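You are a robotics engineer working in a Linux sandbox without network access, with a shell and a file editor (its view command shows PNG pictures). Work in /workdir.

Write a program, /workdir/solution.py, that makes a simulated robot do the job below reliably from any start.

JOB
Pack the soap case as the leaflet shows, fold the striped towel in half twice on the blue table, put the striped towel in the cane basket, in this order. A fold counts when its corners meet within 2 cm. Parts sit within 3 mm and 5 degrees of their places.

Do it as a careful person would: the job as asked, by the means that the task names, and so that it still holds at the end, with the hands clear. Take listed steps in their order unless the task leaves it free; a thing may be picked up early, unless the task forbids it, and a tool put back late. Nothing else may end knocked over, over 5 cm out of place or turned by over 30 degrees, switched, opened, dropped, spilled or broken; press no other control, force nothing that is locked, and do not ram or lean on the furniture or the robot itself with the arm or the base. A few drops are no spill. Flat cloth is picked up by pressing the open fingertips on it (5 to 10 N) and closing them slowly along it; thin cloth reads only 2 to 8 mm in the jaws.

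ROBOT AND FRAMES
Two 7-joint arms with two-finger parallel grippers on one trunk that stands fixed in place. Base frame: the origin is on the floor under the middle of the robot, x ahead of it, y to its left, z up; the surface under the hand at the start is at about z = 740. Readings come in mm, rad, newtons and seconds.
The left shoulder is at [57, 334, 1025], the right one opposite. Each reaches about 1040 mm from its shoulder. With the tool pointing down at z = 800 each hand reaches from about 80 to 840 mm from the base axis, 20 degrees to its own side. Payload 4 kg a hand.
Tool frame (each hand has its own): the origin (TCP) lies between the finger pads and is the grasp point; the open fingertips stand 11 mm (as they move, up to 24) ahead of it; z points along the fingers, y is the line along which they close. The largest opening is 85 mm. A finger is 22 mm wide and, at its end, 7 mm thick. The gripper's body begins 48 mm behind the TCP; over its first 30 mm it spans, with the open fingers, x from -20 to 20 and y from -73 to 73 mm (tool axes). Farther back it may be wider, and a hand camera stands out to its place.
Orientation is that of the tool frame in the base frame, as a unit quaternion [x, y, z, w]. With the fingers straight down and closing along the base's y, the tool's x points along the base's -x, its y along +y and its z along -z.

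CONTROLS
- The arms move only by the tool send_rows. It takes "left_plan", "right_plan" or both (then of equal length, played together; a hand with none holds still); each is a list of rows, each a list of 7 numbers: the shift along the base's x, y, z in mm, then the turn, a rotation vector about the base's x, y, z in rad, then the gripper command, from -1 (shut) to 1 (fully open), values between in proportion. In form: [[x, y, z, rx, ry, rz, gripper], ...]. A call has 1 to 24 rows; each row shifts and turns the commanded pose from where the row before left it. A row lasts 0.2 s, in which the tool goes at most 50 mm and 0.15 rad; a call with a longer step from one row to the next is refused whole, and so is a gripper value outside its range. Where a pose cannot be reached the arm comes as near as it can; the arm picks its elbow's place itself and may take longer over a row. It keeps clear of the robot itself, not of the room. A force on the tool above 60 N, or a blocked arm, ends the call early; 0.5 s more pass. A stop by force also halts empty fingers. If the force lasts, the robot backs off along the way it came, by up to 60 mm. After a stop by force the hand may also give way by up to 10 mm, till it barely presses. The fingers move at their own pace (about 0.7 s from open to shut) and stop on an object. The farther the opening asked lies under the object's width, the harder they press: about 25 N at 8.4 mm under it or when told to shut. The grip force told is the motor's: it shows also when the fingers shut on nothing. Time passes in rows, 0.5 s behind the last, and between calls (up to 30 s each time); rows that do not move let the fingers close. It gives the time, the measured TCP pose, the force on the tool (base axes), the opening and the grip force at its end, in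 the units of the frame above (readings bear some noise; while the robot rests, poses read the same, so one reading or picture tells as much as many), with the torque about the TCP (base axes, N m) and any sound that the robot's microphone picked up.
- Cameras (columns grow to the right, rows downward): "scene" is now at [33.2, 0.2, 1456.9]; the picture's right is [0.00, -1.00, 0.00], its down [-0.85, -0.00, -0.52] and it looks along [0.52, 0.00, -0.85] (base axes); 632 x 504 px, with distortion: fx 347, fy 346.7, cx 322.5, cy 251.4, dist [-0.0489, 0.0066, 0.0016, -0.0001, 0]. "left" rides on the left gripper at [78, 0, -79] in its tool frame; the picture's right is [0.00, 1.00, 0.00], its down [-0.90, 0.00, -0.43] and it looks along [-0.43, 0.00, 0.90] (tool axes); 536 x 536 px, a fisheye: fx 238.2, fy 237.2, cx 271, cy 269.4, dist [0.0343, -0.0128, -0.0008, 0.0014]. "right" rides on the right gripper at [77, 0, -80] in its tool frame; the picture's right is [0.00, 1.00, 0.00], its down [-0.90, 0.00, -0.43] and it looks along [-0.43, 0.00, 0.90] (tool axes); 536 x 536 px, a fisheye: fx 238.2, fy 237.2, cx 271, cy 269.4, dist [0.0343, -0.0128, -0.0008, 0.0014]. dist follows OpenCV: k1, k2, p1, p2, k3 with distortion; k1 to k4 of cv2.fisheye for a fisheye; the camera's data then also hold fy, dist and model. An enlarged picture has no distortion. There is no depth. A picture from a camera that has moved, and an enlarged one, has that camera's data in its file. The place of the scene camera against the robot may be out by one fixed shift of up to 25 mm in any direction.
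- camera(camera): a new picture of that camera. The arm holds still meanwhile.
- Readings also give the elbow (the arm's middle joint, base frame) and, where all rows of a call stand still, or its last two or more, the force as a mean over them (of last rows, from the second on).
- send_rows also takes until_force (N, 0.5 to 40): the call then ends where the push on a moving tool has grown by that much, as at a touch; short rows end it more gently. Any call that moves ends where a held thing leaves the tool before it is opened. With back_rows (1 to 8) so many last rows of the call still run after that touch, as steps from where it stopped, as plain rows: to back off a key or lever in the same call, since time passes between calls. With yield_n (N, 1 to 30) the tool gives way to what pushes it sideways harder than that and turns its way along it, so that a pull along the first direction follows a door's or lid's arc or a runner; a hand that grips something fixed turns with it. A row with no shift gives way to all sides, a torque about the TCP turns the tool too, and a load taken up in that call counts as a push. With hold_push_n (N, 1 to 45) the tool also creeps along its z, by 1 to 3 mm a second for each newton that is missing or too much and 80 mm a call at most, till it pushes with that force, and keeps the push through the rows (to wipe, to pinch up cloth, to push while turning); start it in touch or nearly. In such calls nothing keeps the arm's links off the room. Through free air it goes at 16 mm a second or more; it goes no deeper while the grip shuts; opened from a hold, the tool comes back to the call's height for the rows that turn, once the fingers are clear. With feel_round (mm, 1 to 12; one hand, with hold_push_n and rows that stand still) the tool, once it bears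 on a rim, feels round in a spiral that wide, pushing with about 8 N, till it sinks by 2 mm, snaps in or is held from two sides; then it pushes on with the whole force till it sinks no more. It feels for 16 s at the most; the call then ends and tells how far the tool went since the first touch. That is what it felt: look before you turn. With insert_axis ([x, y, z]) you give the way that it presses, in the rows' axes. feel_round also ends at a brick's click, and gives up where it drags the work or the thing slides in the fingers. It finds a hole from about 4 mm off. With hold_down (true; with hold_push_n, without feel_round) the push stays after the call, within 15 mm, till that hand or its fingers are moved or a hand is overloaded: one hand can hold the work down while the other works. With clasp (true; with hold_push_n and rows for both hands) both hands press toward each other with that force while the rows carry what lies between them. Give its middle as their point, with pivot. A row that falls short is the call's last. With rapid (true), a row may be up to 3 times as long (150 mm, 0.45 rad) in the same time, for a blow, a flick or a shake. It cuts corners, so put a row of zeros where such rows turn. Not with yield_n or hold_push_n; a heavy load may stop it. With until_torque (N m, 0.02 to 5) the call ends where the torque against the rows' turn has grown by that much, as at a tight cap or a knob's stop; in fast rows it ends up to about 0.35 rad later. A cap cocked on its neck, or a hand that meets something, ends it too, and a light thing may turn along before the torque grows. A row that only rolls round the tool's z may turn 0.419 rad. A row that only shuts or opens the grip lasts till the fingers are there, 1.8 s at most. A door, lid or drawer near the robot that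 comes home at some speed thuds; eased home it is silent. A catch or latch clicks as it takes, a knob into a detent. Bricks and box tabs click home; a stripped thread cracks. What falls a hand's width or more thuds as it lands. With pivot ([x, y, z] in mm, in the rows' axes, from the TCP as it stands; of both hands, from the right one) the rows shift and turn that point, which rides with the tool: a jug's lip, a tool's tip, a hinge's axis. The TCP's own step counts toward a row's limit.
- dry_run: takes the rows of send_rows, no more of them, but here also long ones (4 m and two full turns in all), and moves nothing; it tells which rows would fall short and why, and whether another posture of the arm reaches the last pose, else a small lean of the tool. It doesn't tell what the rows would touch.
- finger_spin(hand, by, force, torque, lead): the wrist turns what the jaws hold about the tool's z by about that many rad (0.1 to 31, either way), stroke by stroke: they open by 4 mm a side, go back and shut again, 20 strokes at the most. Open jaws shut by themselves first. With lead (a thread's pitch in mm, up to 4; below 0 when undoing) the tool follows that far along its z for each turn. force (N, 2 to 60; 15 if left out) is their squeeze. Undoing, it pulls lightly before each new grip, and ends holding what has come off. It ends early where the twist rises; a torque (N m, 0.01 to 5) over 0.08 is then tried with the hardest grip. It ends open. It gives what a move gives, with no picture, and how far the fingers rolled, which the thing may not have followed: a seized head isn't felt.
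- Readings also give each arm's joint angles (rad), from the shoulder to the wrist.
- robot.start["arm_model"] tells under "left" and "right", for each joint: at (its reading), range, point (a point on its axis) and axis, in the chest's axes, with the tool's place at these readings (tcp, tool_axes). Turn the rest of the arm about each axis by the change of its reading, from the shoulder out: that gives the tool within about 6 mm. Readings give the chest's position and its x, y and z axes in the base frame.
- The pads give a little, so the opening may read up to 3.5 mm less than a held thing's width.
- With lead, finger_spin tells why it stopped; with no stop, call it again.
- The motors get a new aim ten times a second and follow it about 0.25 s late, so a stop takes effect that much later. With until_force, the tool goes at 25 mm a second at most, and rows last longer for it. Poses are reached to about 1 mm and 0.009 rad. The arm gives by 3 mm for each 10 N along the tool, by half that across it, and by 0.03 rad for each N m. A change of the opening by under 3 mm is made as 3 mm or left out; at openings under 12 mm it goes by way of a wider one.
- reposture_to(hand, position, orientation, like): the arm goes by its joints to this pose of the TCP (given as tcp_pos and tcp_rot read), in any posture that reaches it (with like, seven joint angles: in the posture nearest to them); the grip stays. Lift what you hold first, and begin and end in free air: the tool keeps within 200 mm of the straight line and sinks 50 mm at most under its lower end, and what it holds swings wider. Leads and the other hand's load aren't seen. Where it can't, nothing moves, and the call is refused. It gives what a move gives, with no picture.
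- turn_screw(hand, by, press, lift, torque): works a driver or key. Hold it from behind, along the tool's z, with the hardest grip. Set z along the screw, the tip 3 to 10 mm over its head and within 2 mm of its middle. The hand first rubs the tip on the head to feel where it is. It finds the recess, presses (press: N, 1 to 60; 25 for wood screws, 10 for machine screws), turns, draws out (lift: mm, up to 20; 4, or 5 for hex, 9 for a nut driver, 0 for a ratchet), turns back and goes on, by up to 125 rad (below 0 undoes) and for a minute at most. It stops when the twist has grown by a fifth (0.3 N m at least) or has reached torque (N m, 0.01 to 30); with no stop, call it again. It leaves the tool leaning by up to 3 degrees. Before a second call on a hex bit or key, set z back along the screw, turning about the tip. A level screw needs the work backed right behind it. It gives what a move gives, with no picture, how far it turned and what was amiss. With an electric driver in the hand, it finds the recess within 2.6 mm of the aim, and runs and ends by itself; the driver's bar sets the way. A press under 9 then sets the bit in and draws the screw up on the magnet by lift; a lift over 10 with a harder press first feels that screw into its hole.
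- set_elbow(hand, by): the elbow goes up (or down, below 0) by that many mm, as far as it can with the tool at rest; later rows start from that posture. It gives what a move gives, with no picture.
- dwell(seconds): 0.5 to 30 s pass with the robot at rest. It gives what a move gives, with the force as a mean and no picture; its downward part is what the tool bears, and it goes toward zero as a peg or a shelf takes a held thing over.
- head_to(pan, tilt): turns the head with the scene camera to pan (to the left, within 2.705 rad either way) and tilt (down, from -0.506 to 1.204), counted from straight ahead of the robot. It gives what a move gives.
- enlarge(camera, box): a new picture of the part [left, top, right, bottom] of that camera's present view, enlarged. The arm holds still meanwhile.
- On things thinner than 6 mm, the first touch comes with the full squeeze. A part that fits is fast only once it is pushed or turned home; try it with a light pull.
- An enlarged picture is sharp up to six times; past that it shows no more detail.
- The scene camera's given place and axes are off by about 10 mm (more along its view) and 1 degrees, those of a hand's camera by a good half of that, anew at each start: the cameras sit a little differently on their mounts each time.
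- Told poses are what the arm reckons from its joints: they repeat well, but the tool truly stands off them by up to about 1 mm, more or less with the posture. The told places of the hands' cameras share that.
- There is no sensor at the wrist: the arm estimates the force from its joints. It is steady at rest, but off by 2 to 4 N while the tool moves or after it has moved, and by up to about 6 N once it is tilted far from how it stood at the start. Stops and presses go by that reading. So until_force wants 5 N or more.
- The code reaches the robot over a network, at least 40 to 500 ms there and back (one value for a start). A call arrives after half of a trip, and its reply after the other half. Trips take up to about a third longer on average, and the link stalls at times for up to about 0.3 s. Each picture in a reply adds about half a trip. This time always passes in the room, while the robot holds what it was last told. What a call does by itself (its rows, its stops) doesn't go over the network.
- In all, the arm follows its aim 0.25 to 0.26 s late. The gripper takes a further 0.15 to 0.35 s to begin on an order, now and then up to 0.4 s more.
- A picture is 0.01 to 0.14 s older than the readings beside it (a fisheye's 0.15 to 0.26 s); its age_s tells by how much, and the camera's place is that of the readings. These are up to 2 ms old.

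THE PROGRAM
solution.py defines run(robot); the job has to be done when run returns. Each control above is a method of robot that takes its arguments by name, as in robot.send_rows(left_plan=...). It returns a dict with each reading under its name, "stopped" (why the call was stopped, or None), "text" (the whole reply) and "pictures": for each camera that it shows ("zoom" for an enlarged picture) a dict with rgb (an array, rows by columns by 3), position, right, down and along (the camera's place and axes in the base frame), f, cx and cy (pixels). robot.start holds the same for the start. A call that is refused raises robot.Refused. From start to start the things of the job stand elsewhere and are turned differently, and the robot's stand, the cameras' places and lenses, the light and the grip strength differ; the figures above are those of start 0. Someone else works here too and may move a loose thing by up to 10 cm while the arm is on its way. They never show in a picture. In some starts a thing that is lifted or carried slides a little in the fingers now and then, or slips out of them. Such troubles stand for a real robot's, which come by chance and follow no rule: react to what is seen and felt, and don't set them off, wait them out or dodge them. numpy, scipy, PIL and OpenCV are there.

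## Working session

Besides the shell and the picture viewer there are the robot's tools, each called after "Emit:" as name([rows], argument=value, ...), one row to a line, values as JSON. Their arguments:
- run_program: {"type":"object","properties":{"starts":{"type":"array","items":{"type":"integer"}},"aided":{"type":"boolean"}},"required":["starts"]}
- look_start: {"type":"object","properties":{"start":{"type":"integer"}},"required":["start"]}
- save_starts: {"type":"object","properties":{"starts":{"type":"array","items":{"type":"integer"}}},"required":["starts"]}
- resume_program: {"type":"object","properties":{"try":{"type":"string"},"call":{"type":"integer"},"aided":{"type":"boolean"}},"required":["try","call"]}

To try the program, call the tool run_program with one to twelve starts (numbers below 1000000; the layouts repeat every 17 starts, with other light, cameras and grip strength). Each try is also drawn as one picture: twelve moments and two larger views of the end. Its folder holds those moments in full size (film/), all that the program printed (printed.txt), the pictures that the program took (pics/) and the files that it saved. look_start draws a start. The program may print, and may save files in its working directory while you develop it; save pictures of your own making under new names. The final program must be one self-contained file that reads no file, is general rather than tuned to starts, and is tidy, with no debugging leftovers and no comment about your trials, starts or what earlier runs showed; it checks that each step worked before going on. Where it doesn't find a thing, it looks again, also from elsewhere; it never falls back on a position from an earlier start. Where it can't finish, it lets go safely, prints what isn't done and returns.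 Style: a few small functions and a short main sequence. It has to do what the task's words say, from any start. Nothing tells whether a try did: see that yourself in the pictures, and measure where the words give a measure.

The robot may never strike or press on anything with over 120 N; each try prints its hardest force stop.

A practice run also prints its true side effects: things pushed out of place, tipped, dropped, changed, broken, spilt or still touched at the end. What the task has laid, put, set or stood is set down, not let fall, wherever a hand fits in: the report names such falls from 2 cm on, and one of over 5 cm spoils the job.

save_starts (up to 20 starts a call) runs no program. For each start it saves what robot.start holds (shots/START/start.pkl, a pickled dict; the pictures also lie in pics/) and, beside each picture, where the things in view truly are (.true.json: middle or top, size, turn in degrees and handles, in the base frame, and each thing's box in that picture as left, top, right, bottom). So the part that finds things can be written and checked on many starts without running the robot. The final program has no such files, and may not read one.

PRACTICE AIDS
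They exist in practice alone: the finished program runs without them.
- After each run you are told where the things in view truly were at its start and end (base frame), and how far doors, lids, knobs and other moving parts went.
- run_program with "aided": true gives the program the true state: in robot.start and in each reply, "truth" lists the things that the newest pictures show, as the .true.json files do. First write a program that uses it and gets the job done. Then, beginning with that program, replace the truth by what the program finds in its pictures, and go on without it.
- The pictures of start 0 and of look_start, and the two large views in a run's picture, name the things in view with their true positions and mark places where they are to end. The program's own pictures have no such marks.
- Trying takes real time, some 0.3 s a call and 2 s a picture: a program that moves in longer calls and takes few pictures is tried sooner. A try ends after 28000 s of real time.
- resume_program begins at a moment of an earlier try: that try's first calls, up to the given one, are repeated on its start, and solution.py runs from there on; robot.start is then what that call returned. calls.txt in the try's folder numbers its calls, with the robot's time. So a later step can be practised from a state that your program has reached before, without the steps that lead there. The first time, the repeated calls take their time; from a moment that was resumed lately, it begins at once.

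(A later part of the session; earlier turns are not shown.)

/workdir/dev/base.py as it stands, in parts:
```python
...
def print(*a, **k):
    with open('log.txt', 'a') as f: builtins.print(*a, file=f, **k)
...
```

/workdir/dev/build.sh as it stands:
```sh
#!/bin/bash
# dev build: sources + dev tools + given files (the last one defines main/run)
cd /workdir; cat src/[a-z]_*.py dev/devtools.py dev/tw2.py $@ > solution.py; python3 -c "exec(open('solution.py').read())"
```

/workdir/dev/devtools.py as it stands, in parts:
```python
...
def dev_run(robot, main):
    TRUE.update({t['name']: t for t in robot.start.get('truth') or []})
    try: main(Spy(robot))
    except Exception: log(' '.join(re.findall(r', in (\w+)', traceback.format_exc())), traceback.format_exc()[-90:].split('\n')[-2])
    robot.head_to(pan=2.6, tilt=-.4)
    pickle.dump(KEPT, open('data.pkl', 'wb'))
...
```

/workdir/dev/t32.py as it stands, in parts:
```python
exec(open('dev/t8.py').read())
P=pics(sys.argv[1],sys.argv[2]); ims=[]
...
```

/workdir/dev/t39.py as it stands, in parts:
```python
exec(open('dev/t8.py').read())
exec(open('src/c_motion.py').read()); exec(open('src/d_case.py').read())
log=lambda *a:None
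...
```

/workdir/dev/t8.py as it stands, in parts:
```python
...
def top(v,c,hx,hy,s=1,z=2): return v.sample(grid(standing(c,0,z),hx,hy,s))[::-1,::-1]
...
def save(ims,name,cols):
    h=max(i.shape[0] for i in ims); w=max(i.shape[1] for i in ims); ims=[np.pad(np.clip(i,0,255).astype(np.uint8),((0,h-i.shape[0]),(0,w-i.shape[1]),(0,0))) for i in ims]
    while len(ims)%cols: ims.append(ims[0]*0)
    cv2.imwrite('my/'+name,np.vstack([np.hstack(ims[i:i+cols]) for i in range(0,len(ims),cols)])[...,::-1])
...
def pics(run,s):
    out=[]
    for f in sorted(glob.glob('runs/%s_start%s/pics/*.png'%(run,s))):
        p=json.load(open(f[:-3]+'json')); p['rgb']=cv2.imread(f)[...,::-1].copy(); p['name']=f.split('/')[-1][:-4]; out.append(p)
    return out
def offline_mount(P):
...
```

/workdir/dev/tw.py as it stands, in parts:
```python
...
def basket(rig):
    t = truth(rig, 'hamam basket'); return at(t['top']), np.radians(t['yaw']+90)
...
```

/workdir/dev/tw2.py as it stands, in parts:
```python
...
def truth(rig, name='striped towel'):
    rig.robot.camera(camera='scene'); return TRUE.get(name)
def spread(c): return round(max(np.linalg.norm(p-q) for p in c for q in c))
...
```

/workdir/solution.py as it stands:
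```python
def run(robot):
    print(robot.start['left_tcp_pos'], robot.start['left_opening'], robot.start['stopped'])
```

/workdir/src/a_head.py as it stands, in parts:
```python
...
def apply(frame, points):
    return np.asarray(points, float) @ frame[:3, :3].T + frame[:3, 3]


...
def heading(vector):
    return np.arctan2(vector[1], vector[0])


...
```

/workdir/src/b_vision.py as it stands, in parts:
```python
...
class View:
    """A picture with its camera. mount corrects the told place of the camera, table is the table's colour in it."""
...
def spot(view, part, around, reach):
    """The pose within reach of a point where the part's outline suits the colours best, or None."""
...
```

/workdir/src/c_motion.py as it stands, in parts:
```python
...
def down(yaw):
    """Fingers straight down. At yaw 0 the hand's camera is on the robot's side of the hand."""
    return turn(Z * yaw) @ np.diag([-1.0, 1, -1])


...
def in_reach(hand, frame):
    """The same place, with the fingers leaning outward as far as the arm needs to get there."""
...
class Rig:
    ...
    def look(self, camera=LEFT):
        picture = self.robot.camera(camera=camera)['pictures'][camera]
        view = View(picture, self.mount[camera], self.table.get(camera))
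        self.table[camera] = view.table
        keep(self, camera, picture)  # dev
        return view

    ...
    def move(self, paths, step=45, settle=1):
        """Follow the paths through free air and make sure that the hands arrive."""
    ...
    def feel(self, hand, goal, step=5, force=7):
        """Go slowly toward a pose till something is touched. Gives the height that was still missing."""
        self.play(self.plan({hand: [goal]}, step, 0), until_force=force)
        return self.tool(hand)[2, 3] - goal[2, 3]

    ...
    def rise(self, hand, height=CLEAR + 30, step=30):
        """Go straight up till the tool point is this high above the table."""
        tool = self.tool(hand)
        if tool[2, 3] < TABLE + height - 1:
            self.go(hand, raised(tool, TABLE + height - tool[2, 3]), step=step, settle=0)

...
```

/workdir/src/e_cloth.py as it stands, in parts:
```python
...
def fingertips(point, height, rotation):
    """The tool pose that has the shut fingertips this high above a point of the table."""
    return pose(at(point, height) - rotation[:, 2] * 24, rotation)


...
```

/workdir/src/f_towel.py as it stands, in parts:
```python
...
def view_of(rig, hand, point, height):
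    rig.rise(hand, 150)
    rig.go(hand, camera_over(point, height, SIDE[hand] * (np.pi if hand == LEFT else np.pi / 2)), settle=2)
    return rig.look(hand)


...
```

```bash
cd /workdir && cp dev/final_074.py solution.py && cat src/e_cloth.py src/f_towel.py src/z_main.py
```

```text
# ---------------------------------------------------------------- handling cloth

def fingertips(point, height, rotation):
    """The tool pose that has the shut fingertips this high above a point of the table."""
    return pose(at(point, height) - rotation[:, 2] * 24, rotation)


def press(rig, plans):
    """Play rows while the hands press down. Cloth that springs out of the jaws ends a call; go on from there."""
    while next(iter(plans.values())):
        stop = rig.play(plans, hold_push_n=7)
        if not stop:
            return
        if 'left the tool' not in stop:
            raise Trouble('the fingers met something on the towel')
        done = int(re.search(r'row (\d+)', stop).group(1))
        plans = {hand: rows[done:] for hand, rows in plans.items()}


def work_jaws(rig, hands, openings):
    """Take the jaws through these openings while they press down."""
    plans = {hand: [] for hand in hands}
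    for opening, hand in product(openings, hands):
        rig.asked[hand] = opening
        plans[hand].append(rig.row(hand))
    press(rig, plans)


def check_unmoved(rig, hand, cloth, search=12):
    if not unmoved(rig.look(hand), cloth, search):
        raise Trouble('the towel has moved')


def gather(rig, grips, opening):
    """Press the open fingers on the cloth and close them slowly."""
    rig.move({hand: [raised(grip, 10)] for hand, grip in grips.items()})
    work_jaws(rig, grips, [opening] * 8)
    work_jaws(rig, grips, [*np.linspace(opening, 15, round(opening / 6 - 1.5))[1:], 0, 0, 0, 0])
    for _ in range(3):
        if min(rig.state[hand + '_grip_force'] for hand in grips) > 14:
            break
        rig.play({hand: [rig.row(hand, Z)] + [rig.row(hand)] * 4 for hand in grips})
    log('   pinch', *[(rig.opening(h), rig.state[h + '_grip_force']) for h in grips])  # dev


def pinch(rig, cloth, grips, opening):
    """Take hold of the cloth with both hands. A hand that misses tries again a little nearer to the other one."""
    rig.asked.update({hand: opening for hand in HANDS})
    rig.move({hand: [raised(grips[hand], CLEAR)] for hand in HANDS}, settle=2)
    check_unmoved(rig, LEFT, cloth)
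    empty, leftward = HANDS, flat((grips[LEFT] - grips[RIGHT])[:3, 3])
    for _ in range(3):
        gather(rig, {hand: grips[hand] for hand in empty}, opening)
        empty = [hand for hand in HANDS if not holding(rig, [hand])]
        if not empty:
            return
        rig.move({hand: [raised(grips[hand], 25)] for hand in empty})
        rig.jaws(opening, *empty)
        grips.update({hand: pose(-leftward * SIDE[hand] * 3) @ grips[hand] for hand in empty})
    raise Trouble('the fingers did not get hold of the towel')


def holding(rig, hands):
    return all(rig.opening(hand) > 1.7 for hand in hands)


def check_held(rig, hands):
    if not holding(rig, hands):
        raise Trouble('the towel has slipped out')


def set_down(rig):
    """Lower what shut jaws may still hold till it is borne, and let go of it."""
    tools = {hand: rig.tool(hand) for hand in HANDS if not rig.asked[hand]}
    if tools:
        drop = min(tool[2, 3] for tool in tools.values()) - TABLE - 30
        onto_table = X * max(0, 450 - min(tool[0, 3] for tool in tools.values())) * (drop > CLEAR)
        paths = {hand: [pose(onto_table) @ tool, pose(onto_table - Z * drop) @ tool] for hand, tool in tools.items()}
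        rig.play(rig.plan(paths, 20, 0), until_force=8)
        rig.jaws(min(85, max(map(rig.opening, tools)) + 35), *tools)
    for hand in HANDS:
        rig.rise(hand, 150)


def crease(point, yaw, height=0.0, tilt=0.0):
    """The frame of a held crease: y runs along it, x is the way it is laid; tilt makes the fingertips trail."""
    return pose(at(point, height), turn(Z * yaw) @ lean(-X, tilt))


def carry(rig, grips, start, frames, **options):
    """Take the hands, which hold the cloth at grips, along with a frame that goes from start through frames."""
    rig.move({hand: [frame @ np.linalg.inv(start) @ grip for frame in frames] for hand, grip in grips.items()},
             **{'step': 20, **options})


def hands_off(rig, grips, start, point, yaw, tilt):
    """Open the jaws round the crease that they have brought to this point, and lift them off it."""
    rig.jaws(38, *grips, rows=4)
    carry(rig, grips, start, [crease(point + turn(Z * yaw) @ X * 20, yaw, 30, tilt), crease(point, yaw, 150)], step=25)


# ---------------------------------------------------------------- the towel

TOWEL_POINTS = ((560, -50), (480, 120), (520, -200), (680, 50))
BASKET_POINTS = ((600, -430), (500, -520), (700, -300), (520, -250))
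SLANT = -.24  # of the towel after its first fold; the far forearm then passes the near wrist
COVER = 4  # how far the left fingers reach onto the lower hem for the second fold
BAND = 47  # from the towel's end to the middle of its broad stripe
OVERHANG = 40  # how far the folded towel is pushed out over the table's edge to be taken by its faces
PITCH = .65  # of the fingers that shut on it, below level
FOUR_LAYERS = 3.4  # the least opening that they read then


def park(rig, hand):
    rig.rise(hand, 150)
    rig.go(hand, pose((460, 360 * SIDE[hand], 1020), down(SIDE[hand] * 2.2)), settle=0)


def view_of(rig, hand, point, height):
    rig.rise(hand, 150)
    rig.go(hand, camera_over(point, height, SIDE[hand] * (np.pi if hand == LEFT else np.pi / 2)), settle=2)
    return rig.look(hand)


def table_edge(rig):
    """How far ahead of the robot the table begins."""
    for x in (470, 380, 600):
        view = view_of(rig, LEFT, (x, 0), 330)
        points = grid(standing((x, 0), 0), 200, 150, 2)
        shown = cv2.blur(view.share(view.sample(points))['table'], (5, 5)) > .5
        first = shown.argmax(0)
        margin('table edge', np.mean((first > 0) & (abs(first - np.median(first)) < 6)))  # dev
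        if np.mean((first > 0) & (abs(first - np.median(first)) < 6)) > .5:
            return points[int(np.median(first)), 0, 0]
    raise Trouble("the table's edge is not to be seen")


def find_cloth(rig, shape, expected):
    """Measure the towel and make sure that it has this shape. Gives it and the picture it came from."""
    park(rig, RIGHT)
    problem = 'is not to be seen'
    for point in (expected, *TOWEL_POINTS):
        for aside in ASIDE[:5]:
            view = view_of(rig, LEFT, at(point) + X * 25 + aside, 320 if shape is TOWEL else 260)
            frame = spot(view, shape, at(point), 220)
            if frame is None:
                break
            cloth, moved, point = fit_cloth(view, shape, frame), apart(frame, pose(at(point))), frame[:3, 3]
            seen(rig, shape, frame, cloth)  # dev
            cloth and (margin('size ' + shape.name, abs(cloth.size - (shape.length, shape.width)).max()), margin('edges ' + shape.name, len(cloth.edges)))  # dev
            if cloth and np.any(abs(cloth.size - (shape.length, shape.width)) > 22):
                problem = f'measures {cloth.size[0]:.0f} by {cloth.size[1]:.0f} mm'
            elif cloth and moved < 40:
                return cloth, view
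    raise Trouble(f'the {shape.name} {problem}')


def edge_middle(view, cloth, axis, side):
    """Where the cloth ends in the middle of one of its sides."""
    way = side * cloth.frame[:3, axis]
    point = cloth.frame[:3, 3] + way * cloth.size[axis] / 2 + Z * 2
    edge = cloth_edge(view, point, way)
    return point if edge is None else edge


def first_fold(rig, cloth, view, edge):
    """Lift the towel by the middles of its short sides, so that it hangs doubled, and lay it down near the edge."""
    yaw = heading(cloth.frame[:, 0])
    points = {hand: edge_middle(view, cloth, 1, SIDE[hand]) - cloth.frame[:3, 1] * 10 * SIDE[hand] for hand in HANDS}
    grips = {hand: fingertips(points[hand], 0, down(yaw + SIDE[hand] * np.pi / 2)) for hand in HANDS}
    pinch(rig, cloth, grips, 50)
    start, way = crease(sum(points.values()) / 2, yaw), turn(Z * SLANT) @ X
    hem = at((edge + 78, np.clip(start[1, 3] + 18, -140, 25)))
    rig.move({hand: [raised(rig.tool(hand), 30)] for hand in HANDS}, step=15, settle=0)
    carry(rig, grips, start, [raised(start, 137), crease(hem - way * 55, SLANT, 137, .25)], settle=3)
    check_held(rig, grips)
    carry(rig, grips, start, [crease(hem + way * far, SLANT, height, tilt) for far, height, tilt
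                              in ((-55, 132, .25), (-30, 118, .25), (0, 100, .25), (120, 9, .12))])
    hands_off(rig, grips, start, hem + way * 120, SLANT, .12)
    return hem + way * 70


def second_grips(view, cloth):
    """Where the hands take the middle stripe: the right one on the crease, the left one on the lower layer's hem,
    which lies bare there by a few mm."""
    across, along = cloth.frame[:3, 0], cloth.frame[:3, 1]
    hem, fold = edge_middle(view, cloth, 0, -1), edge_middle(view, cloth, 0, 1)
    stripes = stripe_near(view, hem + across * 5, along), stripe_near(view, fold - across * 8, along)
    if any(stripe is None for stripe in stripes):
        raise Trouble("the towel's middle stripe does not show")
    hems = [cloth_edge(view, stripes[0] + along * 27 * side, -across, 15) for side in (1, -1)]
    if any(point is None for point in hems):
        raise Trouble("the towel's hem does not show")
    tips = hems[0] + across * (COVER + 3), hems[1] + across * COVER
    points = {LEFT: sum(tips) / 2 - across * 11 + along * 2, RIGHT: stripes[1]}
    rotations = {LEFT: lean(across, -.02) @ down(heading(tips[0] - tips[1]) + np.pi / 2),
                 RIGHT: lean(-across, .25) @ down(heading(across) - np.pi)}
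    return points, {hand: fingertips(points[hand], 0, rotations[hand]) for hand in HANDS}


def draw_over_edge(rig, grips, start, goal):
    """Lower the hanging towel in front of the table and draw it onto the top, which evens out its ends.

    Meanwhile the left fingers trail and the right ones stay a little higher, so that the layers do not fan out."""
    paths = {LEFT: [], RIGHT: []}
    for far, height, tilt, trail in ((-75, 205, 0, .32), (-75, 130, 0, .32), (135, 100, .15, .17), (190, 11, .15, 0)):
        carried = crease(goal + X * far, 0, height, tilt) @ np.linalg.inv(start)
        tips = apply(carried @ grips[LEFT], Z * 24)
        paths[LEFT].append(pose(tips, lean(-X, trail)) @ pose(-tips) @ carried @ grips[LEFT])
        paths[RIGHT].append(raised(carried @ grips[RIGHT], 14 * (trail > 0)))
    rig.move(paths, step=20, settle=3)
    hands_off(rig, grips, start, goal + X * 190, 0, .15)


def second_fold(rig, cloth, view, edge):
    """Lift the folded towel by its middle, turning it by a quarter while its ends still drag, and lay it down doubled."""
    across, yaw = cloth.frame[:3, 0], heading(cloth.frame[:, 1])
    points, grips = second_grips(view, cloth)
    beside = {hand: at(points[hand] + Y * 130 * SIDE[hand], 140) for hand in HANDS}
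    rig.move({hand: [pose(beside[hand], down(2.4 * SIDE[hand])), pose(beside[hand], grips[hand][:3, :3])] for hand in HANDS},
             settle=0)
    pinch(rig, cloth, grips, 48)
    grips[RIGHT] = pose(across * 4) @ grips[RIGHT]
    start = crease(sum(points.values()) / 2, yaw)
    origin, goal = start[:3, 3], at((edge + 48, max(cloth.frame[1, 3], .8 * (edge - 427))))
    rig.move({hand: [raised(rig.tool(hand), 30)] for hand in HANDS}, step=15, settle=0)
    carry(rig, grips, start, [crease(origin + (goal - origin) * share, yaw * (1 - share), height) for share, height
                              in ((.15, 50), (.35, 80), (.6, 115), (.85, 155), (1, 205))], settle=4)
    state(rig, 'hang')  # dev
    check_held(rig, grips)
    draw_over_edge(rig, grips, start, goal)
    return goal + X * 105


def with_towel(rig, shape, expected, step):
    """Measure the towel and do a step with it; start again as long as the towel keeps its shape."""
    for _ in range(4):
        cloth, view = find_cloth(rig, shape, expected)
        try:
            return step(cloth, view)
        except Trouble as trouble:
            print(f'Trying again: {trouble}.')
            log('TROUBLE', trouble)  # dev
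            set_down(rig)
            expected = cloth.frame[:3, 3]
    raise Trouble(f'the {shape.name} could not be picked up')


def corners_meet(view, cloth):
    """Whether the top layer of the folded towel, going by its broad stripe, ends where the layers under it do."""
    along = cloth.frame[:3, 0]
    point = apply(cloth.frame, (-cloth.size[0] / 2, cloth.size[1] / 2 - 28, 4))
    end, band = cloth_edge(view, point, -along), stripe_near(view, point + along * 52, along, 14)
    end is None or band is None or margin('step', (band - end) @ along - BAND)  # dev
    return band is not None and (band - (point if end is None else end)) @ along - BAND < 10


def fold_towel(rig, edge):
    """Fold the towel twice, near this edge of the table. Gives the place where it then lies and whether it is neat."""
    place = with_towel(rig, TOWEL, TOWEL_POINTS[0], lambda cloth, view: first_fold(rig, cloth, view, edge))
    rel(rig, 'fold1', SLANT)  # dev
    place = with_towel(rig, STRIP, place, lambda cloth, view: second_fold(rig, cloth, view, edge))
    rel(rig, 'fold2')  # dev
    cloth, view = find_cloth(rig, PACKET, place)
    return cloth.frame[:3, 3], corners_meet(view, cloth)


# ---------------------------------------------------------------- the basket

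def find_basket(rig, expected):
    """The basket's pose and the picture it came from."""
    for point in (expected, *BASKET_POINTS):
        for _ in range(3):
            view = view_of(rig, RIGHT, point, 300)
            frame = spot(view, BASKET, at(point), 220)
            if frame is None:
                break
            point = frame[:3, 3]
            seen(rig, BASKET, frame, None)  # dev
            if apart(frame, view.frame) < 80:
                return frame, view
    raise Trouble('the basket is not to be seen')


def slide(rig, point, goal, cloth=None):
    """Press on the towel at this point with the left fingers and push it along the table."""
    grip, count = fingertips(point, 0, down(np.pi)), int(np.linalg.norm(goal - point) / 10) + 1
    rig.asked[LEFT] = 20
    rig.move({LEFT: [raised(grip, CLEAR)]}, settle=2)
    if cloth:
        check_unmoved(rig, LEFT, cloth, 20)
    rig.move({LEFT: [raised(grip, 14)]})
    press(rig, {LEFT: [rig.row(LEFT)] * 6 + [rig.row(LEFT, (goal - point) / count)] * count + [rig.row(LEFT)] * 2})
    rig.rise(LEFT)


def fit_overhanging(rig, middle, size):
    """Measure the folded towel by its hem and its closed end, since its open end hangs over the table's edge."""
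    view = view_of(rig, LEFT, middle + X * 35, 260)
    hem = [cloth_edge(view, at(middle + X * x + Y * size[1] / 2, 5), Y, 30) for x in (-25, 60)]
    if all(point is not None for point in hem):
        frame = standing(hem[1], heading(hem[1] - hem[0]), 5)
        end = [cloth_edge(view, apply(frame, (size[0] / 2 - 60, y, 0)), frame[:3, 0], 35) for y in (-20, -45)]
        if all(point is not None for point in end):
            length = np.mean(np.subtract(end, hem[1]) @ frame[:3, 0])
            edges = [(0, 1, point) for point in end] + [(1, 1, point) for point in hem]
            return Cloth(frame @ pose((length - size[0] / 2, -size[1] / 2, -5)), size, edges)
    raise Trouble('the towel did not slide to its place')


def grip_point(cloth):
    """The point of the folded towel's open end, beside its four corners, by which it is carried."""
    return apply(cloth.frame, (-cloth.size[0] / 2, cloth.size[1] / 2 - 32, 0))


def push_out(rig, cloth, edge):
    """Slide the folded towel till its open end stands out over the table's edge. Gives it as it then lies."""
    lead, slip = np.array([OVERHANG + 20 - cloth.size[0] / 2, 5, 0]), 0
    for _ in range(3):
        point = apply(cloth.frame, lead + X * slip)
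        goal = at((edge + 20, np.clip(point[1], -70, 60)))
        slide(rig, point, goal, cloth)
        cloth = fit_overhanging(rig, goal - lead, cloth.size)
        log('   overhang %.0f turned %.2f' % (edge - grip_point(cloth)[0], heading(cloth.frame[:, 0])))  # dev
        margin('overhang', edge - grip_point(cloth)[0])  # dev
        missing = OVERHANG - (edge - grip_point(cloth)[0])
        if missing < 11:
            return cloth
        slip += min(missing, 18) - 5
    raise Trouble('the towel does not slide')


def push_back(rig, expected, edge):
    """Slide the folded towel wholly onto the table again, if it lies at the edge."""
    park(rig, RIGHT)
    frame = spot(view_of(rig, LEFT, expected, 300), PACKET, at(expected), 220)
    if frame is not None and frame[0, 3] - edge < PACKET.length / 2 + 15:
        slide(rig, frame[:3, 3] + X * 45, frame[:3, 3] + X * 125)


def take_packet(rig, cloth, edge):
    """Bring one finger under the end that stands out, shut the jaws on its faces and lift till the towel hangs."""
    def pitched(pitch):
        return lean(X, np.pi / 2 - pitch) @ down(-np.pi / 2)

    def lower_tip(x, height, opening=85):
        return pose(at((edge + x, y), height), pitched(PITCH)) @ pose((0, opening / 2, -tips_ahead(opening)))

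    y, rig.asked[RIGHT] = grip_point(cloth)[1], 85
    rig.go(RIGHT, pose(at((edge + 60, y), 140), down(-np.pi / 2)), settle=2)
    check_unmoved(rig, RIGHT, cloth, 28)
    rig.move({RIGHT: [lower_tip(*step) for step in ((-40, 60), (-60, 20), (-60, -42))]}, step=30, settle=0)
    rig.move({RIGHT: [lower_tip(*step) for step in ((-7, -44), (-8, -28), (-14, -12), (-7, 3))]}, step=12)
    rows = []
    for opening in range(75, 10, -10):
        rig.asked[RIGHT] = opening
        rows.append(rig.row(RIGHT, (lower_tip(0, 0, opening) - lower_tip(0, 0, opening + 10))[:3, 3]))
    rig.play({RIGHT: rows})
    rig.jaws(0, RIGHT, rows=4)
    S(rig, X, 'shut')  # dev
    margin('four', rig.opening(RIGHT))  # dev
    if rig.opening(RIGHT) < FOUR_LAYERS:
        rig.jaws(40, RIGHT)
        rig.go(RIGHT, pose((-40, 0, 20)) @ rig.tool(RIGHT), step=15)
        raise Trouble('the fingers did not get all four layers')
    rig.move({RIGHT: [fingertips((edge + x, y), height, pitched(pitch)) for x, height, pitch
                      in ((5, 45, PITCH), (45, 115, 1.1), (100, 175, 1.4), (115, 260, np.pi / 2))]}, step=20, settle=2)
    S(rig, X, 'hang')  # dev


def lay_in_basket(rig, basket):
    """Lower the hanging towel into the basket's far end, lay it toward the near one and draw the fingers off it."""
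    def over(x, y, height, tilt=0.0):
        rotation = lean(basket[:3, 0], tilt) @ down(heading(basket[:, 0]) - np.pi / 2)
        return in_reach(RIGHT, fingertips(apply(basket, (x, y, 0)), height, rotation))

    for _ in range(3):
        rig.move({RIGHT: [over(100, 16, 260)]}, step=25, settle=3)
        seen_at = spot(rig.look(RIGHT), BASKET, basket[:3, 3], 130)
        spot.score < .9 and log('   basket again', round(spot.score, 2), None if seen_at is None else (seen_at - basket)[:2, 3].round())  # dev
        if seen_at is None or apart(seen_at, basket) < 20:
            break
        basket = seen_at
    check_held(rig, [RIGHT])
    rig.move({RIGHT: [over(*step) for step in ((100, 16, 180), (80, 18, 145), (40, 23, 105, .15), (-20, 35, 58, .3),
                                               (-58, 38, 22, .3))]}, step=20)
    S(rig, basket[:3, 0], 'dn')  # dev
    rig.jaws(45, RIGHT, rows=4)
    rig.move({RIGHT: [over(-84, 38, 30, .3), over(-94, 38, 60, .3), over(-55, 38, 130)]}, step=12)
    S(rig, basket[:3, 0], 'END', basket)  # dev
    return basket


def towel_inside(view, basket):
    """Whether the basket holds the folded towel, with no part of it over the rim."""
    points = grid(np.eye(4), BASKET.length / 2 + 20, BASKET.width / 2 + 20, 2)
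    share = view.share(view.sample(apply(raised(basket, 8), points)))
    cloth = cv2.erode(np.uint8(cv2.blur(share['cloth'] - share['cane'], (7, 7)) > .2), np.ones((9, 9)), borderValue=0)
    patches = cv2.connectedComponents(cloth)[1]
    cloth = patches == np.argmax(np.bincount(patches.ravel(), minlength=2)[1:]) + 1
    inside = np.all(abs(points[..., :2]) < (BASKET.length / 2, BASKET.width / 2), -1)
    log('   inside', round(np.sum(cloth & inside) * 4 / (PACKET.length * PACKET.width), 2), np.sum(cloth & ~inside))  # dev
    margin('inside', np.sum(cloth & inside) * 4 / (PACKET.length * PACKET.width)); margin('outside', np.sum(cloth & ~inside))  # dev
    return np.sum(cloth & inside) * 4 > .4 * PACKET.length * PACKET.width and np.sum(cloth & ~inside) < 40


def stow_towel(rig, place, edge):
    """Put the folded towel, which lies at this place, in the basket."""
    def carry_over(cloth, view):
        S(rig, X, 'f2')  # dev
        try:
            cloth = push_out(rig, cloth, edge)
            park(rig, LEFT)
            S(rig, X, 'drag', None, edge)  # dev
            take_packet(rig, cloth, edge)
        except Trouble:
            set_down(rig)
            push_back(rig, cloth.frame[:3, 3], edge)
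            raise
        return lay_in_basket(rig, basket)

    basket, _ = find_basket(rig, BASKET_POINTS[0])
    basket = with_towel(rig, PACKET, place, carry_over)
    if not towel_inside(view_of(rig, RIGHT, basket[:3, 3], 300), basket):
        raise Trouble('the towel does not lie wholly in the basket')


# ---------------------------------------------------------------- the job

def withdraw(rig):
    """Set down whatever is still held and take both hands away from the work."""
    for step in (set_down, lambda r: park(r, LEFT), lambda r: park(r, RIGHT)):
        try:
            step(rig)
        except (Trouble, rig.robot.Refused) as trouble:
            print(f'While withdrawing: {trouble}.')


def run(robot):
    rig = Rig(robot)
    left_to_do = {'case': 'pack the soap case', 'fold': 'fold the towel twice so that its corners meet',
                  'basket': 'put the towel in the basket'}
    try:
        rig.ready(RIGHT, (420, -380, 1040))
        rig.ready(LEFT, (520, 340, 1040))
        pack_case(rig)
        del left_to_do['case']
        edge = table_edge(rig)
        place, neat = fold_towel(rig, edge)
        if neat:
            del left_to_do['fold']
        stow_towel(rig, place, edge)
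        del left_to_do['basket']
    except (Trouble, robot.Refused) as trouble:
        print(f'Stopped: {trouble}.')
        log('STOPPED', trouble)  # dev
    withdraw(rig)
    print(f'Not done: {"; ".join(left_to_do.values())}.' if left_to_do else 'The job is done.')
```

```bash
cd /workdir && ls runs/076_start5762/film runs/076_start5762/pics | tr '\n' ' ' | tail -c 600; python3 - <<'E'
import cv2,glob,numpy as np
ims=[]
for s in (5762,5760,5761,5763):
    f=sorted(glob.glob('runs/076_start%d/pics/*_right.png'%s))[-1]
    im=cv2.imread(f)[40:300,120:420]; im=cv2.resize(im,None,fx=1.7,fy=1.7); cv2.putText(im,str(s),(5,20),0,.7,(0,255,255),2); ims.append(im)
cv2.imwrite('my/a1.png',np.vstack([np.hstack(ims[:2]),np.hstack(ims[2:])]))
E
```

```text
6_left.json 156_left.png 163_left.json 163_left.png 169_left.json 169_left.png 171_left.json 171_left.png 173_left.json 173_left.png 180_left.json 180_left.png 189_left.json 189_left.png 192_left.json 192_left.png 196_left.json 196_left.png 198_left.json 198_left.png 213_left.json 213_left.png 216_left.json 216_left.png 234_left.json 234_left.png 236_right.json 236_right.png 239_left.json 239_left.png 241_left.json 241_left.png 248_left.json 248_left.png 250_left.json 250_left.png 257_left.json 257_left.png 260_right.json 260_right.png 268_right.json 268_right.png 273_right.json 273_right.png 
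```

View /workdir/my/a1.png

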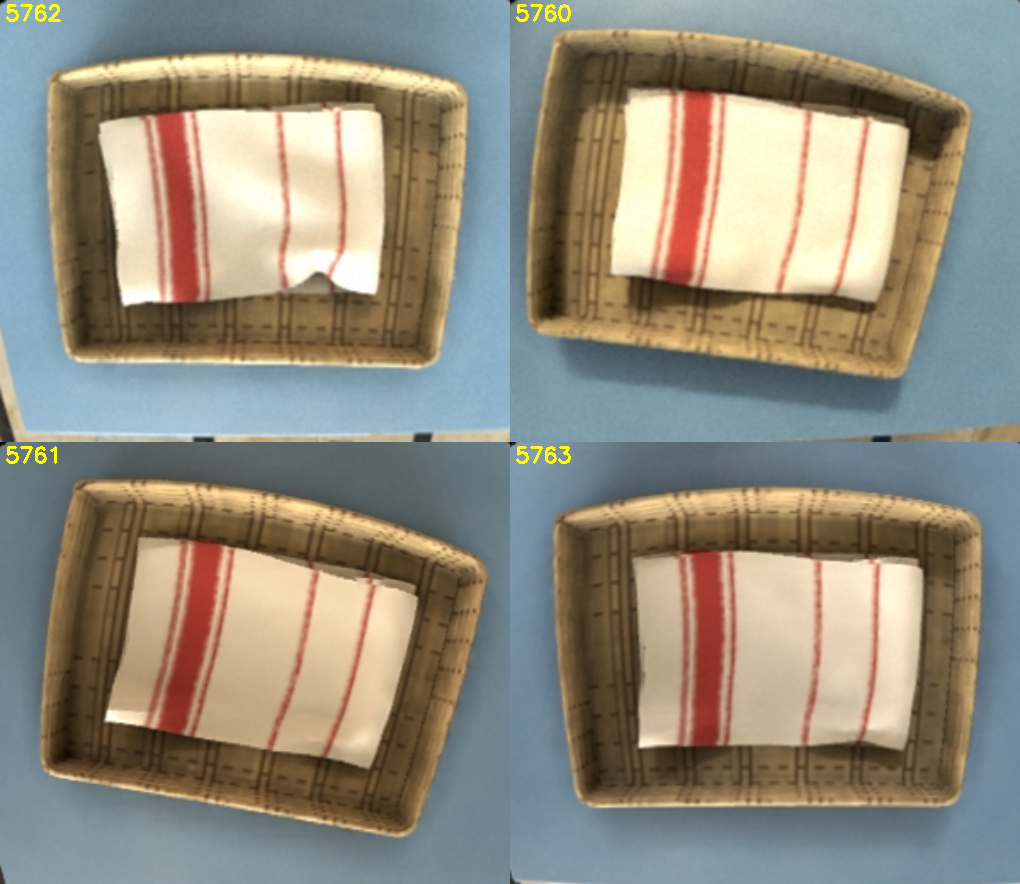

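```bash
cd /workdir && tail -12 runs/076_start5762/calls.txt; cat dev/r6.py | head -30; cat dev/devtools.py | head -80; cat dev/tw2.py
```

```text
225 397.9 s send_rows
226 400.4 s send_rows
227 405.5 s send_rows
228 410.2 s send_rows
229 410.4 s camera
230 415.5 s send_rows
231 417.9 s send_rows
232 421.6 s send_rows
233 423.5 s send_rows
234 423.7 s camera
235 425.6 s send_rows
236 427.4 s send_rows
def rel(rig, tag, yaw=0):
    t = truth(rig); c = np.array(t['own_corners'], float); d = c[1:]-c[0]
    log('  ', tag, 'S%d' % spread(c), '(%d,%d,%d/%d,%d,%d)' % (*d[:, 0], *d[:, 1]), 'at %d,%d' % (*c[0, :2],), 'z', (c[:, 2]-741).astype(int), 'top', int(t['top_z']-741))
    return c
def side(rig, P):
    R = lean(-Y, .55) @ down(np.pi/2*3); rig.rise(LEFT)
    rig.go(LEFT, pose(at(P+Y*95, 45), lean(-Y, .5) @ down(np.pi/2*3)), settle=2); v = rig.look(); rig.closer(v, [at(P-X*50), at(P+X*20, 30)]); rig.rise(LEFT)
def main(robot):
    rig = Rig(robot); rig.mount[LEFT] = np.array(MOUNT[START]); rig.asked = {h: 38.0 for h in HANDS}
    place = np.array(truth(rig)['centre'], float); rel(rig, 'start')
    cloth, view = find_cloth(rig, PACKET, place); P = apply(cloth.frame, (cloth.size[0]/2, cloth.size[1]/2-10, 0))
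    side(rig, P)
    for y, path in ((-12, ((8, 30), (0, 18), (-12, 10), (-20, 4))), (-12, ((-8, 35), (-8, 4)))):
        rig.asked[LEFT] = 12
        G = [fingertips(P+X*x+Y*y, h, down(np.pi)) for x, h in path]
        rig.go(LEFT, raised(G[0], 40), G[0])
        for g in G[1:]: rig.go(LEFT, g, step=5); rel(rig, 'step')
        rig.rise(LEFT); rel(rig, 'free'); side(rig, P)
def run(robot): dev_run(robot, main)
# ---- dev tools
import os, pickle, traceback
START = int(os.getcwd().split('start')[-1].split('_')[0]) if '_start' in os.getcwd() else 0
KEPT = []; TRUE = {}
NAMES = {'soap case': 'copper soap case', 'lid': 'copper case lid', 'strainer': 'soap strainer'}
def log(*a):
    with open('log.txt', 'a') as f: print(*a, file=f)
def keep(rig, camera, picture):
    import inspect
    KEPT.append(dict(tag='/'.join(f.function for f in inspect.stack()[2:5]), cam=camera, pic=picture, tool={h: rig.tool(h) for h in HANDS}, mount=rig.mount[LEFT], table=dict(rig.table), time=rig.state['time'], opening=rig.opening(LEFT), truth=dict(TRUE), notes=[]))
def sound(rig):
    return [l for l in rig.state['text'].split('\n') if 'sound' in l.lower() or 'click' in l.lower() or 'thud' in l.lower()]
def note(rig, tag, part, frame, before=None):
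    KEPT[-1]['notes'].append((tag, part.name, frame))
    t = TRUE.get(NAMES.get(part.name, part.name)); s = ''
    if t: s += ' true%s' % (frame[:2, 3] - t['centre'][:2]).round(1)
    if before is not None: s += ' moved%s %.2f' % ((frame - before)[:2, 3].round(1), np.degrees(wrap(heading(frame[:, 0]) - heading(before[:, 0]), np.pi)))
    log('%.0f' % rig.state['time'], tag, part.name, s)
def report(rig, part, place, frame):
    c, t = TRUE.get('copper soap case'), TRUE.get(NAMES.get(part.name, part.name)); s = ''
    if c and t: s = 'true %s foot %d yaw %d tilt %d' % ((turn(-Z * heading(place[:, 0])) @ (np.array(t['centre']) - c['centre']))[:2].round(1), t['foot_top_z'][0], (t['yaw'] - c['yaw'] + 90) % 180 - 90, t['tilt'])
    log('   =>', part.name, None if frame is None else (np.linalg.inv(place) @ frame)[:3, 3].round(1), frame is not None and round(misplaced(place, frame), 2), s)
def inhand(rig, part, want, seen, met):
    d = np.linalg.inv(want) @ seen; t = TRUE.get(NAMES.get(part.name, part.name)); s = ''
    KEPT[-1]['notes'].append(('inhand', part.name, want))
    if t: s = 'true %s tilt %d' % ((apply(np.linalg.inv(want), t['centre']) - Z * t['size'][2] / 2).round(1), t['tilt'])
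    log('   in hand', d[:3, 3].round(1), np.degrees(Rotation.from_matrix(d[:3, :3]).as_rotvec()).round(1), round(met, 2), s)
def why(rig, paths):
    rows = rig.plan({h: p[-1:] for h, p in paths.items()}, 45, 0)
    log('  WHY', rig.robot.dry_run(**{h + '_plan': r[:24] for h, r in rows.items()})['text'][:330].replace('\n', ' '))
    for h in paths: log('     ', h, np.round(rig.state[h + '_tcp_pos']), paths[h][-1][:3, 3].round(), np.round(rig.state[h + '_joint angles'], 2))
class Spy:
    def __init__(self, robot): self.r = robot; self.start = robot.start; self.Refused = robot.Refused
    def __getattr__(self, name):
        def call(**kw):
            r = getattr(self.r, name)(**kw)
            if name in ('camera', 'enlarge'): TRUE.update({t['name']: t for t in r.get('truth') or []})
            return r
        return call
def dev_run(robot, main):
    TRUE.update({t['name']: t for t in robot.start.get('truth') or []})
    try: main(Spy(robot))
    except Exception: log(' '.join(re.findall(r', in (\w+)', traceback.format_exc())), traceback.format_exc()[-90:].split('\n')[-2])
    robot.head_to(pan=2.6, tilt=-.4)
    pickle.dump(KEPT, open('data.pkl', 'wb'))
def margin(name, value):
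    with open('margins.txt', 'a') as f: print(name, '\t', float(value), file=f)
T = {}
def truth(rig, name='striped towel'):
    rig.robot.camera(camera='scene'); return TRUE.get(name)
def spread(c): return round(max(np.linalg.norm(p-q) for p in c for q in c))
def rel(rig, tag, yaw=0):
    if not TRUE: return
    t = truth(rig); c = np.array(t['own_corners'], float); m = c.mean(0); d = turn(Z*yaw)@X; e = np.cross(Z, d)
    log('  %d' % rig.state['time'], tag, ' '.join('%s(%d,%d,%d)' % (n, round((p-m)@d), round((p-m)@e), p[2]-741) for n, p in zip(('NL','NR','FR','FL'), c)), 'top', int(t['top_z']-741), 'S', spread(c))
def seen(rig, shape, frame, cloth):
    s = '%s %.2f' % (shape.name[-5:], spot.score)
    if cloth: s += ' size %s n%d' % (cloth.size.round(), len(cloth.edges))
    if TRUE and shape is BASKET: s += ' err %s' % (frame[:2, 3]-TRUE['hamam basket']['top'][:2]).round()
    if cloth and (abs(cloth.size-(shape.length, shape.width)).max() > 5 or len(cloth.edges) < 13) or spot.score < .9: log('  seen', s)
def aimed(rig, k, P):
    if not TRUE: return
    c = np.array(TRUE['striped towel']['own_corners'], float); nl, nr, fr, fl = c; ey = flat(c[0]+c[3]-c[1]-c[2]) if k < 3 else Y; ex = np.cross(ey, Z); M = c.mean(0)
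    W = {1: {LEFT: (fl+nl)/2-ey*16, RIGHT: (fr+nr)/2+ey*4}, 2: {LEFT: ex*(((nl+nr)/2)@ex-10)+ey*(((fr+fl)/2)@ey+2), RIGHT: M+ex*127-ey*6}, 3: {RIGHT: np.array([c[:, 0].max()-4, M[1], 0])}}[k]
    log('   aim err', *[np.round([(P[h]-W[h])@ex, (P[h]-W[h])@ey], 1) for h in P])
def state(rig, tag):
    if not TRUE: return
    c = np.array(truth(rig)['own_corners'], float); nl, nr, fr, fl = c
    log('  %s L(z%d,y%d) R(z%d,y%d) F(z%d,y%d) o%.1f %.1f' % (tag, nl[2]-fl[2], nl[1]-fl[1], nr[2]-fr[2], nr[1]-fr[1], fr[2]-fl[2], fr[1]-fl[1], rig.opening(LEFT), rig.opening(RIGHT)))
def S(rig, along, tag, basket=None, edge=None):
    if not TRUE: return
    t = truth(rig); c = np.array(t['own_corners'], float); d = (c - c.mean(0)) @ along; e = (c - c.mean(0)) @ np.cross(Z, along)
    s = '%s %d' % (tag, spread(c))
    if tag in ('f2', 'END'): s += '(%d,%d,%d/%d,%d,%d)' % (*np.round(d[1:] - d[0]), *np.round(e[1:] - e[0]))
    if edge: s += ' x%d z%d' % (c[:, 0].mean() - edge, c[:, 2].mean() - 740)
    if basket is not None: s += ' x%d z%d' % ((c.mean(0) - basket[:3, 3]) @ along, t['centre'][2] - 745)
    if tag in ('shut', 'hang', 'dn'): s += ' o%.1f F%d' % (rig.opening(RIGHT), rig.state['right_grip_force'])
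    T.setdefault('L', []).append(s)
    if tag == 'END': log('RES', T.get('v', ''), '|'.join(T.pop('L')))
def shot(rig, tag): rig.look(RIGHT); KEPT[-1]['tag'] = tag
```

```bash
cd /workdir && cat > dev/r7.py <<'E'
def corners(rig, tag, basket):
    t = truth(rig); c = apply(np.linalg.inv(basket), np.array(t['own_corners'], float))
    print(tag, spread(c), c.round().astype(int).tolist(), 'top', t['top_z'] - 740, 'basket', TRUE['hamam basket']['top'])
def main(robot):
    rig = Rig(robot); rig.asked = {LEFT: 85.0, RIGHT: 45.0}
    robot.head_to(pan=-.7, tilt=1.0)
    view = rig.look(RIGHT); basket = spot(view, BASKET, at(view.frame[:3, 3]), 130)
    def over(x, y, height): return in_reach(RIGHT, fingertips(apply(basket, (x, y, 0)), height, down(heading(basket[:, 0]) - np.pi / 2)))
    corners(rig, 'start', basket)
    rig.asked[RIGHT] = 20
    rig.move({RIGHT: [over(-55, 45, 130), over(-55, 45, 45)]})
    print(rig.feel(RIGHT, over(-55, 45, 0), force=6)); corners(rig, 'pressed', basket)
    rig.rise(RIGHT, 150); rig.robot.dwell(seconds=3); corners(rig, 'free', basket)
    view_of(rig, RIGHT, basket[:3, 3], 300)
def run(robot): dev_run(robot, main)
E
dev/build.sh dev/r7.py
```

```text
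(no output)
```

Emit:
resume_program(try="076_start5762", call=234, aided=true)

```text
start 5762: the program ran to its end; ended at 443 s after 12 calls; force stops 0; side effects: none; picture: runs/079_start5762/film.png
truly, at the start (base frame, mm): copper soap case middle [591.0, 302.0, 756.0], turned -89.0 degrees; soap strainer middle [437.0, 235.0, 761.0], turned 119.0 degrees; laurel soap middle [458.0, 397.0, 757.0], turned 101.0 degrees; rose soap middle [537.0, 437.0, 757.0], turned 123.0 degrees; pumice stone middle [455.0, 482.0, 757.0], turned 86.0 degrees; henna pot middle [618.0, 509.0, 757.0], turned -173.0 degrees; copper case lid middle [708.0, 364.0, 769.0], turned -80.0 degrees; striped towel middle [587.0, -70.0, 741.0], its own corners [[445.0, 140.0, 741.0], [443.0, -262.0, 741.0], [720.0, -273.0, 741.0], [722.0, 127.0, 741.0]], 100% lying open; blue table top [700.0, -20.0, 740.0], turned -90.0 degrees; hamam basket top [577.0, -427.0, 745.0], turned -91.0 degrees
truly, at the end (base frame, mm): copper soap case middle [594.0, 299.0, 756.0], turned -89.0 degrees; soap strainer middle [594.0, 300.0, 765.0], turned 91.0 degrees; laurel soap middle [594.0, 363.0, 766.0], turned -107.0 degrees; rose soap middle [594.0, 323.0, 767.0], turned 90.0 degrees; pumice stone middle [594.0, 276.0, 767.0], turned 73.0 degrees; henna pot middle [595.0, 236.0, 767.0], turned 174.0 degrees; copper case lid middle [594.0, 299.0, 791.0], turned -89.0 degrees; striped towel middle [569.0, -419.0, 752.0], its own corners [[465.0, -364.0, 753.0], [474.0, -367.0, 760.0], [470.0, -361.0, 758.0], [468.0, -369.0, 757.0]], 26% lying open; blue table top [700.0, -20.0, 740.0], turned -90.0 degrees; hamam basket top [577.0, -427.0, 745.0], turned -91.0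 degrees; cane basket middle [577.0, -427.0, 760.0], turned -91.0 degrees
start 21 [[-99, 64, 7], [-97, 59, 27], [-101, 65, 26], [-103, 57, 24]] top 37.0 basket [577.0, -427.0, 745.0]
10.200000000000045
pressed 9 [[-106, 60, 16], [-98, 57, 17], [-102, 63, 16], [-103, 56, 16]] top 37.0 basket [577.0, -427.0, 745.0]
free 12 [[-108, 61, 13], [-99, 58, 20], [-103, 64, 18], [-105, 56, 17]] top 37.0 basket [577.0, -427.0, 745.0]
```

```bash
cd /workdir && cp dev/final_074.py solution.py && sed -n 1,110p src/b_vision.py; cat runs/076_start5762/printed.txt; ls runs/076_start5762/pics/*.png | xargs -n1 basename | tr '\n' ' '
```

```text
# ---------------------------------------------------------------- the things

# A part's frame lies in the middle of its underside, with x along its length. top is the height at which its footprint
# shows, span its width between the jaws and tips how high above its underside the fingers end.
Part = namedtuple('Part', 'name colour length width top span tips hull')
SOAP = solid(33, 52, 4, (0, 4), (1.2, 1.2), (4, 0), (30, 0), (32.8, 1.2), (34, 4))
CASE = Part('soap case', 'copper', 175, 79, 28, 0, 0, solid(175, 79, 0, (0, 0), (20.5, 0), (32, 3.5)))
LID = Part('lid', 'copper', 175, 79, 30, 79, 8, solid(175, 79, 0, (0, 0), (30, 0), (35, 6)))
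STRAINER = Part('strainer', 'grey', 161, 65, 6, 4, 14, solid(161, 65, 0, (6, 0)))
LAUREL = Part('laurel soap', 'green', 33, 52, 28, 52, 23.5, SOAP)
ROSE = Part('rose soap', 'pink', 33, 52, 28, 52, 23.5, SOAP)
PUMICE = Part('pumice stone', 'grey', 40, 40, 26, 40, 16, solid(40, 40, 20, (0, 3), (8, 0), (26, 0), (34, 3.3)))
HENNA = Part('henna pot', 'gold', 30, 30, 33, 30, 17, solid(30, 30, 15, (0, 2.3), (2, 1.3), (27, 0), (32, 0), (35, 2)))
TOWEL = Part('towel', 'cloth', 283, 401, 1, 0, 0, solid(283, 401, 0, (1, 0)))
STRIP = Part('towel folded once', 'cloth', 142, 408, 3, 0, 0, solid(142, 408, 0, (3, 0)))
PACKET = Part('towel folded twice', 'cloth', 200, 143, 6, 0, 0, solid(200, 143, 0, (6, 0)))
BASKET = Part('basket', 'cane', 290, 216, 38, 0, 0, solid(290, 216, 12, (38, 0)))
HOLES = np.array([(side * (11 + 9.8 * i), 11.16 * j, 6) for side in (1, -1) for i in range(7) for j in range(-2, 3)])

# The leaflet: each part, in order, with its place in the case.
LEAFLET = ((STRAINER, (0, 0, 4)), (LAUREL, (-61.5, 0, 10)), (ROSE, (-22, 0, 10)), (PUMICE, (25, 0, 10)),
           (HENNA, (63.3, 0, 10)), (LID, (0, 0, 22)))
RIM = 32

# Warmth and greenness (see chroma) of each material, counted from those of the table top.
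COLOURS = {'table': (0, 0), 'grey': (.48, -.02), 'copper': (1.2, -.08), 'green': (.82, .2), 'pink': (.68, -.22),
           'gold': (1.34, .22), 'teal': (-.7, .3), 'red': (1.2, -.42), 'bleached': (.42, -.14)}
CANE, CREAM = (.9, .05), .5
COLOUR_SPREAD = (.2, .08)


# ---------------------------------------------------------------- seeing

Cloth = namedtuple('Cloth', 'frame size edges')


def chroma(rgb):
    """Warmth and greenness of each pixel; neither depends on how brightly it is lit."""
    r, g, b = np.moveaxis(np.log(np.maximum(rgb, 0) + 8), -1, 0)
    return np.stack([r - b, g - (r + b) / 2], -1)


class View:
    """A picture with its camera. mount corrects the told place of the camera, table is the table's colour in it."""

    def __init__(self, picture, mount=np.zeros(6), table=None):
        self.rgb = np.asarray(picture['rgb'], np.float32)
        u, _, vt = np.linalg.svd(np.array([picture['right'], picture['down'], picture['along']]).T)
        self.told = pose(picture['position'], u @ vt)
        self.frame = nudge(self.told, mount)
        self.focal = np.array([picture['f'], picture.get('fy', picture['f'])])
        self.centre = np.array([picture['cx'], picture['cy']])
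        self.fisheye = picture.get('model') == 'fisheye'
        self.dist = np.array(picture.get('dist', [0] * 5), float)
        self.white = max(190, .96 * np.percentile(self.rgb[..., 0], 99.5))
        self.table = self.table_colour() if table is None else table

    def table_colour(self):
        colours = chroma(cv2.blur(self.rgb, (5, 5)))[self.rgb.min(-1) > 30]
        warmth = colours[:, 0]
        return np.median(colours[warmth < np.percentile(warmth, 3) + .12], 0)

    def project(self, points, frame=None):
        frame = self.frame if frame is None else frame
        x, y, z = np.moveaxis((np.asarray(points, float) - frame[:3, 3]) @ frame[:3, :3], -1, 0)
        if self.fisheye:
            radius = np.maximum(np.hypot(x, y), 1e-9)
            angle = np.arctan2(radius, z)
            scale = angle * np.polyval([*self.dist[::-1], 1], angle ** 2) / radius
            return np.stack([x * scale, y * scale], -1) * self.focal + self.centre
        x, y = x / np.maximum(z, 1), y / np.maximum(z, 1)
        k1, k2, p1, p2, k3 = self.dist
        r2 = np.minimum(x * x + y * y, 3)
        scale = np.polyval([k3, k2, k1, 1], r2)
        return np.stack([x * scale + 2 * p1 * x * y + p2 * (r2 + 2 * x * x),
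                         y * scale + p1 * (r2 + 2 * y * y) + 2 * p2 * x * y], -1) * self.focal + self.centre

    def sample(self, points):
        """The picture's colours at a 2-d array of points; black where they are out of view."""
        pixels = self.project(points).astype(np.float32)
        return cv2.remap(self.rgb, pixels[..., 0], pixels[..., 1], cv2.INTER_CUBIC)

    def share(self, rgb):
        """For each material, how surely each pixel shows it."""
        colours = chroma(rgb) - self.table
        fits = {name: np.exp(-(((colours - c) / COLOUR_SPREAD) ** 2).sum(-1) / 2) for name, c in COLOURS.items()}
        fits['pink'] += 2 * fits.pop('bleached') * (rgb[..., 0] > 215)
        fits['gold'] += fits.pop('teal')
        total = sum(fits.values()) + .02
        fits['glare'] = total * (rgb[..., :2].min(-1) > 190)
        fits['cloth'] = (fits['grey'] + fits['pink'] + fits['red']) * (rgb[..., 0] > 60)
        fits['cane'] = total * np.exp(-(((colours - CANE) / COLOUR_SPREAD) ** 2).sum(-1) / 2)
        return {name: (fit / total * (rgb.max(-1) > 18)).astype(np.float32) for name, fit in fits.items()}

    def contrast(self, rgb):
        """Zero on the table, in shade or not, and above zero on everything that lies on it."""
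        return abs((rgb[..., 0] + 8) * np.exp(-self.table[0]) - (rgb[..., 2] + 8))

    def cast(self, points, height=0.0):
        """Where the rays through these points meet a level plane."""
        rays = np.asarray(points) - self.frame[:3, 3]
        return self.frame[:3, 3] + rays * ((TABLE + height - self.frame[2, 3]) / rays[..., 2:])


def grid(frame, half_x, half_y, step):
    """Points in a frame's xy plane; rows run along its x."""
    x, y = np.meshgrid(np.arange(-half_x, half_x + 1e-6, step), np.arange(-half_y, half_y + 1e-6, step), indexing='ij')
    return apply(frame, np.stack([x, y, 0 * x], -1))


Trying again: the laurel soap has slipped out.
Trying again: the laurel soap is not in the jaws.
Trying again: the lid has slipped out.
The job is done.
000_left.png 000_right.png 000_scene.png 005_left.png 008_left.png 011_left.png 013_left.png 016_left.png 019_left.png 026_left.png 027_zoom.png 037_left.png 040_left.png 048_left.png 053_left.png 056_left.png 058_left.png 062_left.png 065_left.png 075_left.png 077_left.png 079_left.png 081_left.png 089_left.png 098_left.png 101_left.png 108_left.png 117_left.png 119_left.png 126_left.png 135_left.png 138_left.png 144_left.png 153_left.png 156_left.png 163_left.png 169_left.png 171_left.png 173_left.png 180_left.png 189_left.png 192_left.png 196_left.png 198_left.png 213_left.png 216_left.png 234_left.png 236_right.png 239_left.png 241_left.png 248_left.png 250_left.png 257_left.png 260_right.png 268_right.png 273_right.png 
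```

```bash
cd /workdir && cat dev/t32.py; python3 - <<'E'
import sys
exec(open('dev/t8.py').read())
exec(open('src/c_motion.py').read()); exec(open('src/d_case.py').read())
log=lambda *a:None
P=pics('076','5762'); m,t=offline_mount(P); ims=[]
for p in P:
    if p['name'].split('_')[0] in ('089','098','108','117','135','153','163','169','171'):
        v=View(p,m); c=np.array([591,312,740.])
        im=np.ascontiguousarray(top(v,c,70,110,.5,44)); cv2.putText(im,p['name'],(5,20),0,.6,(255,255,0),2); ims.append(im)
save(ims,'a1.png',3)
E
```

```text
exec(open('dev/t8.py').read())
P=pics(sys.argv[1],sys.argv[2]); ims=[]
for p in P:
    if p['name'].split('_')[0] in sys.argv[3:]:
        im=cv2.resize(p['rgb'],(400,400)); cv2.putText(im,p['name'],(5,20),0,.6,(255,255,0),2); ims.append(im)
save(ims,'a1.png',4)
```

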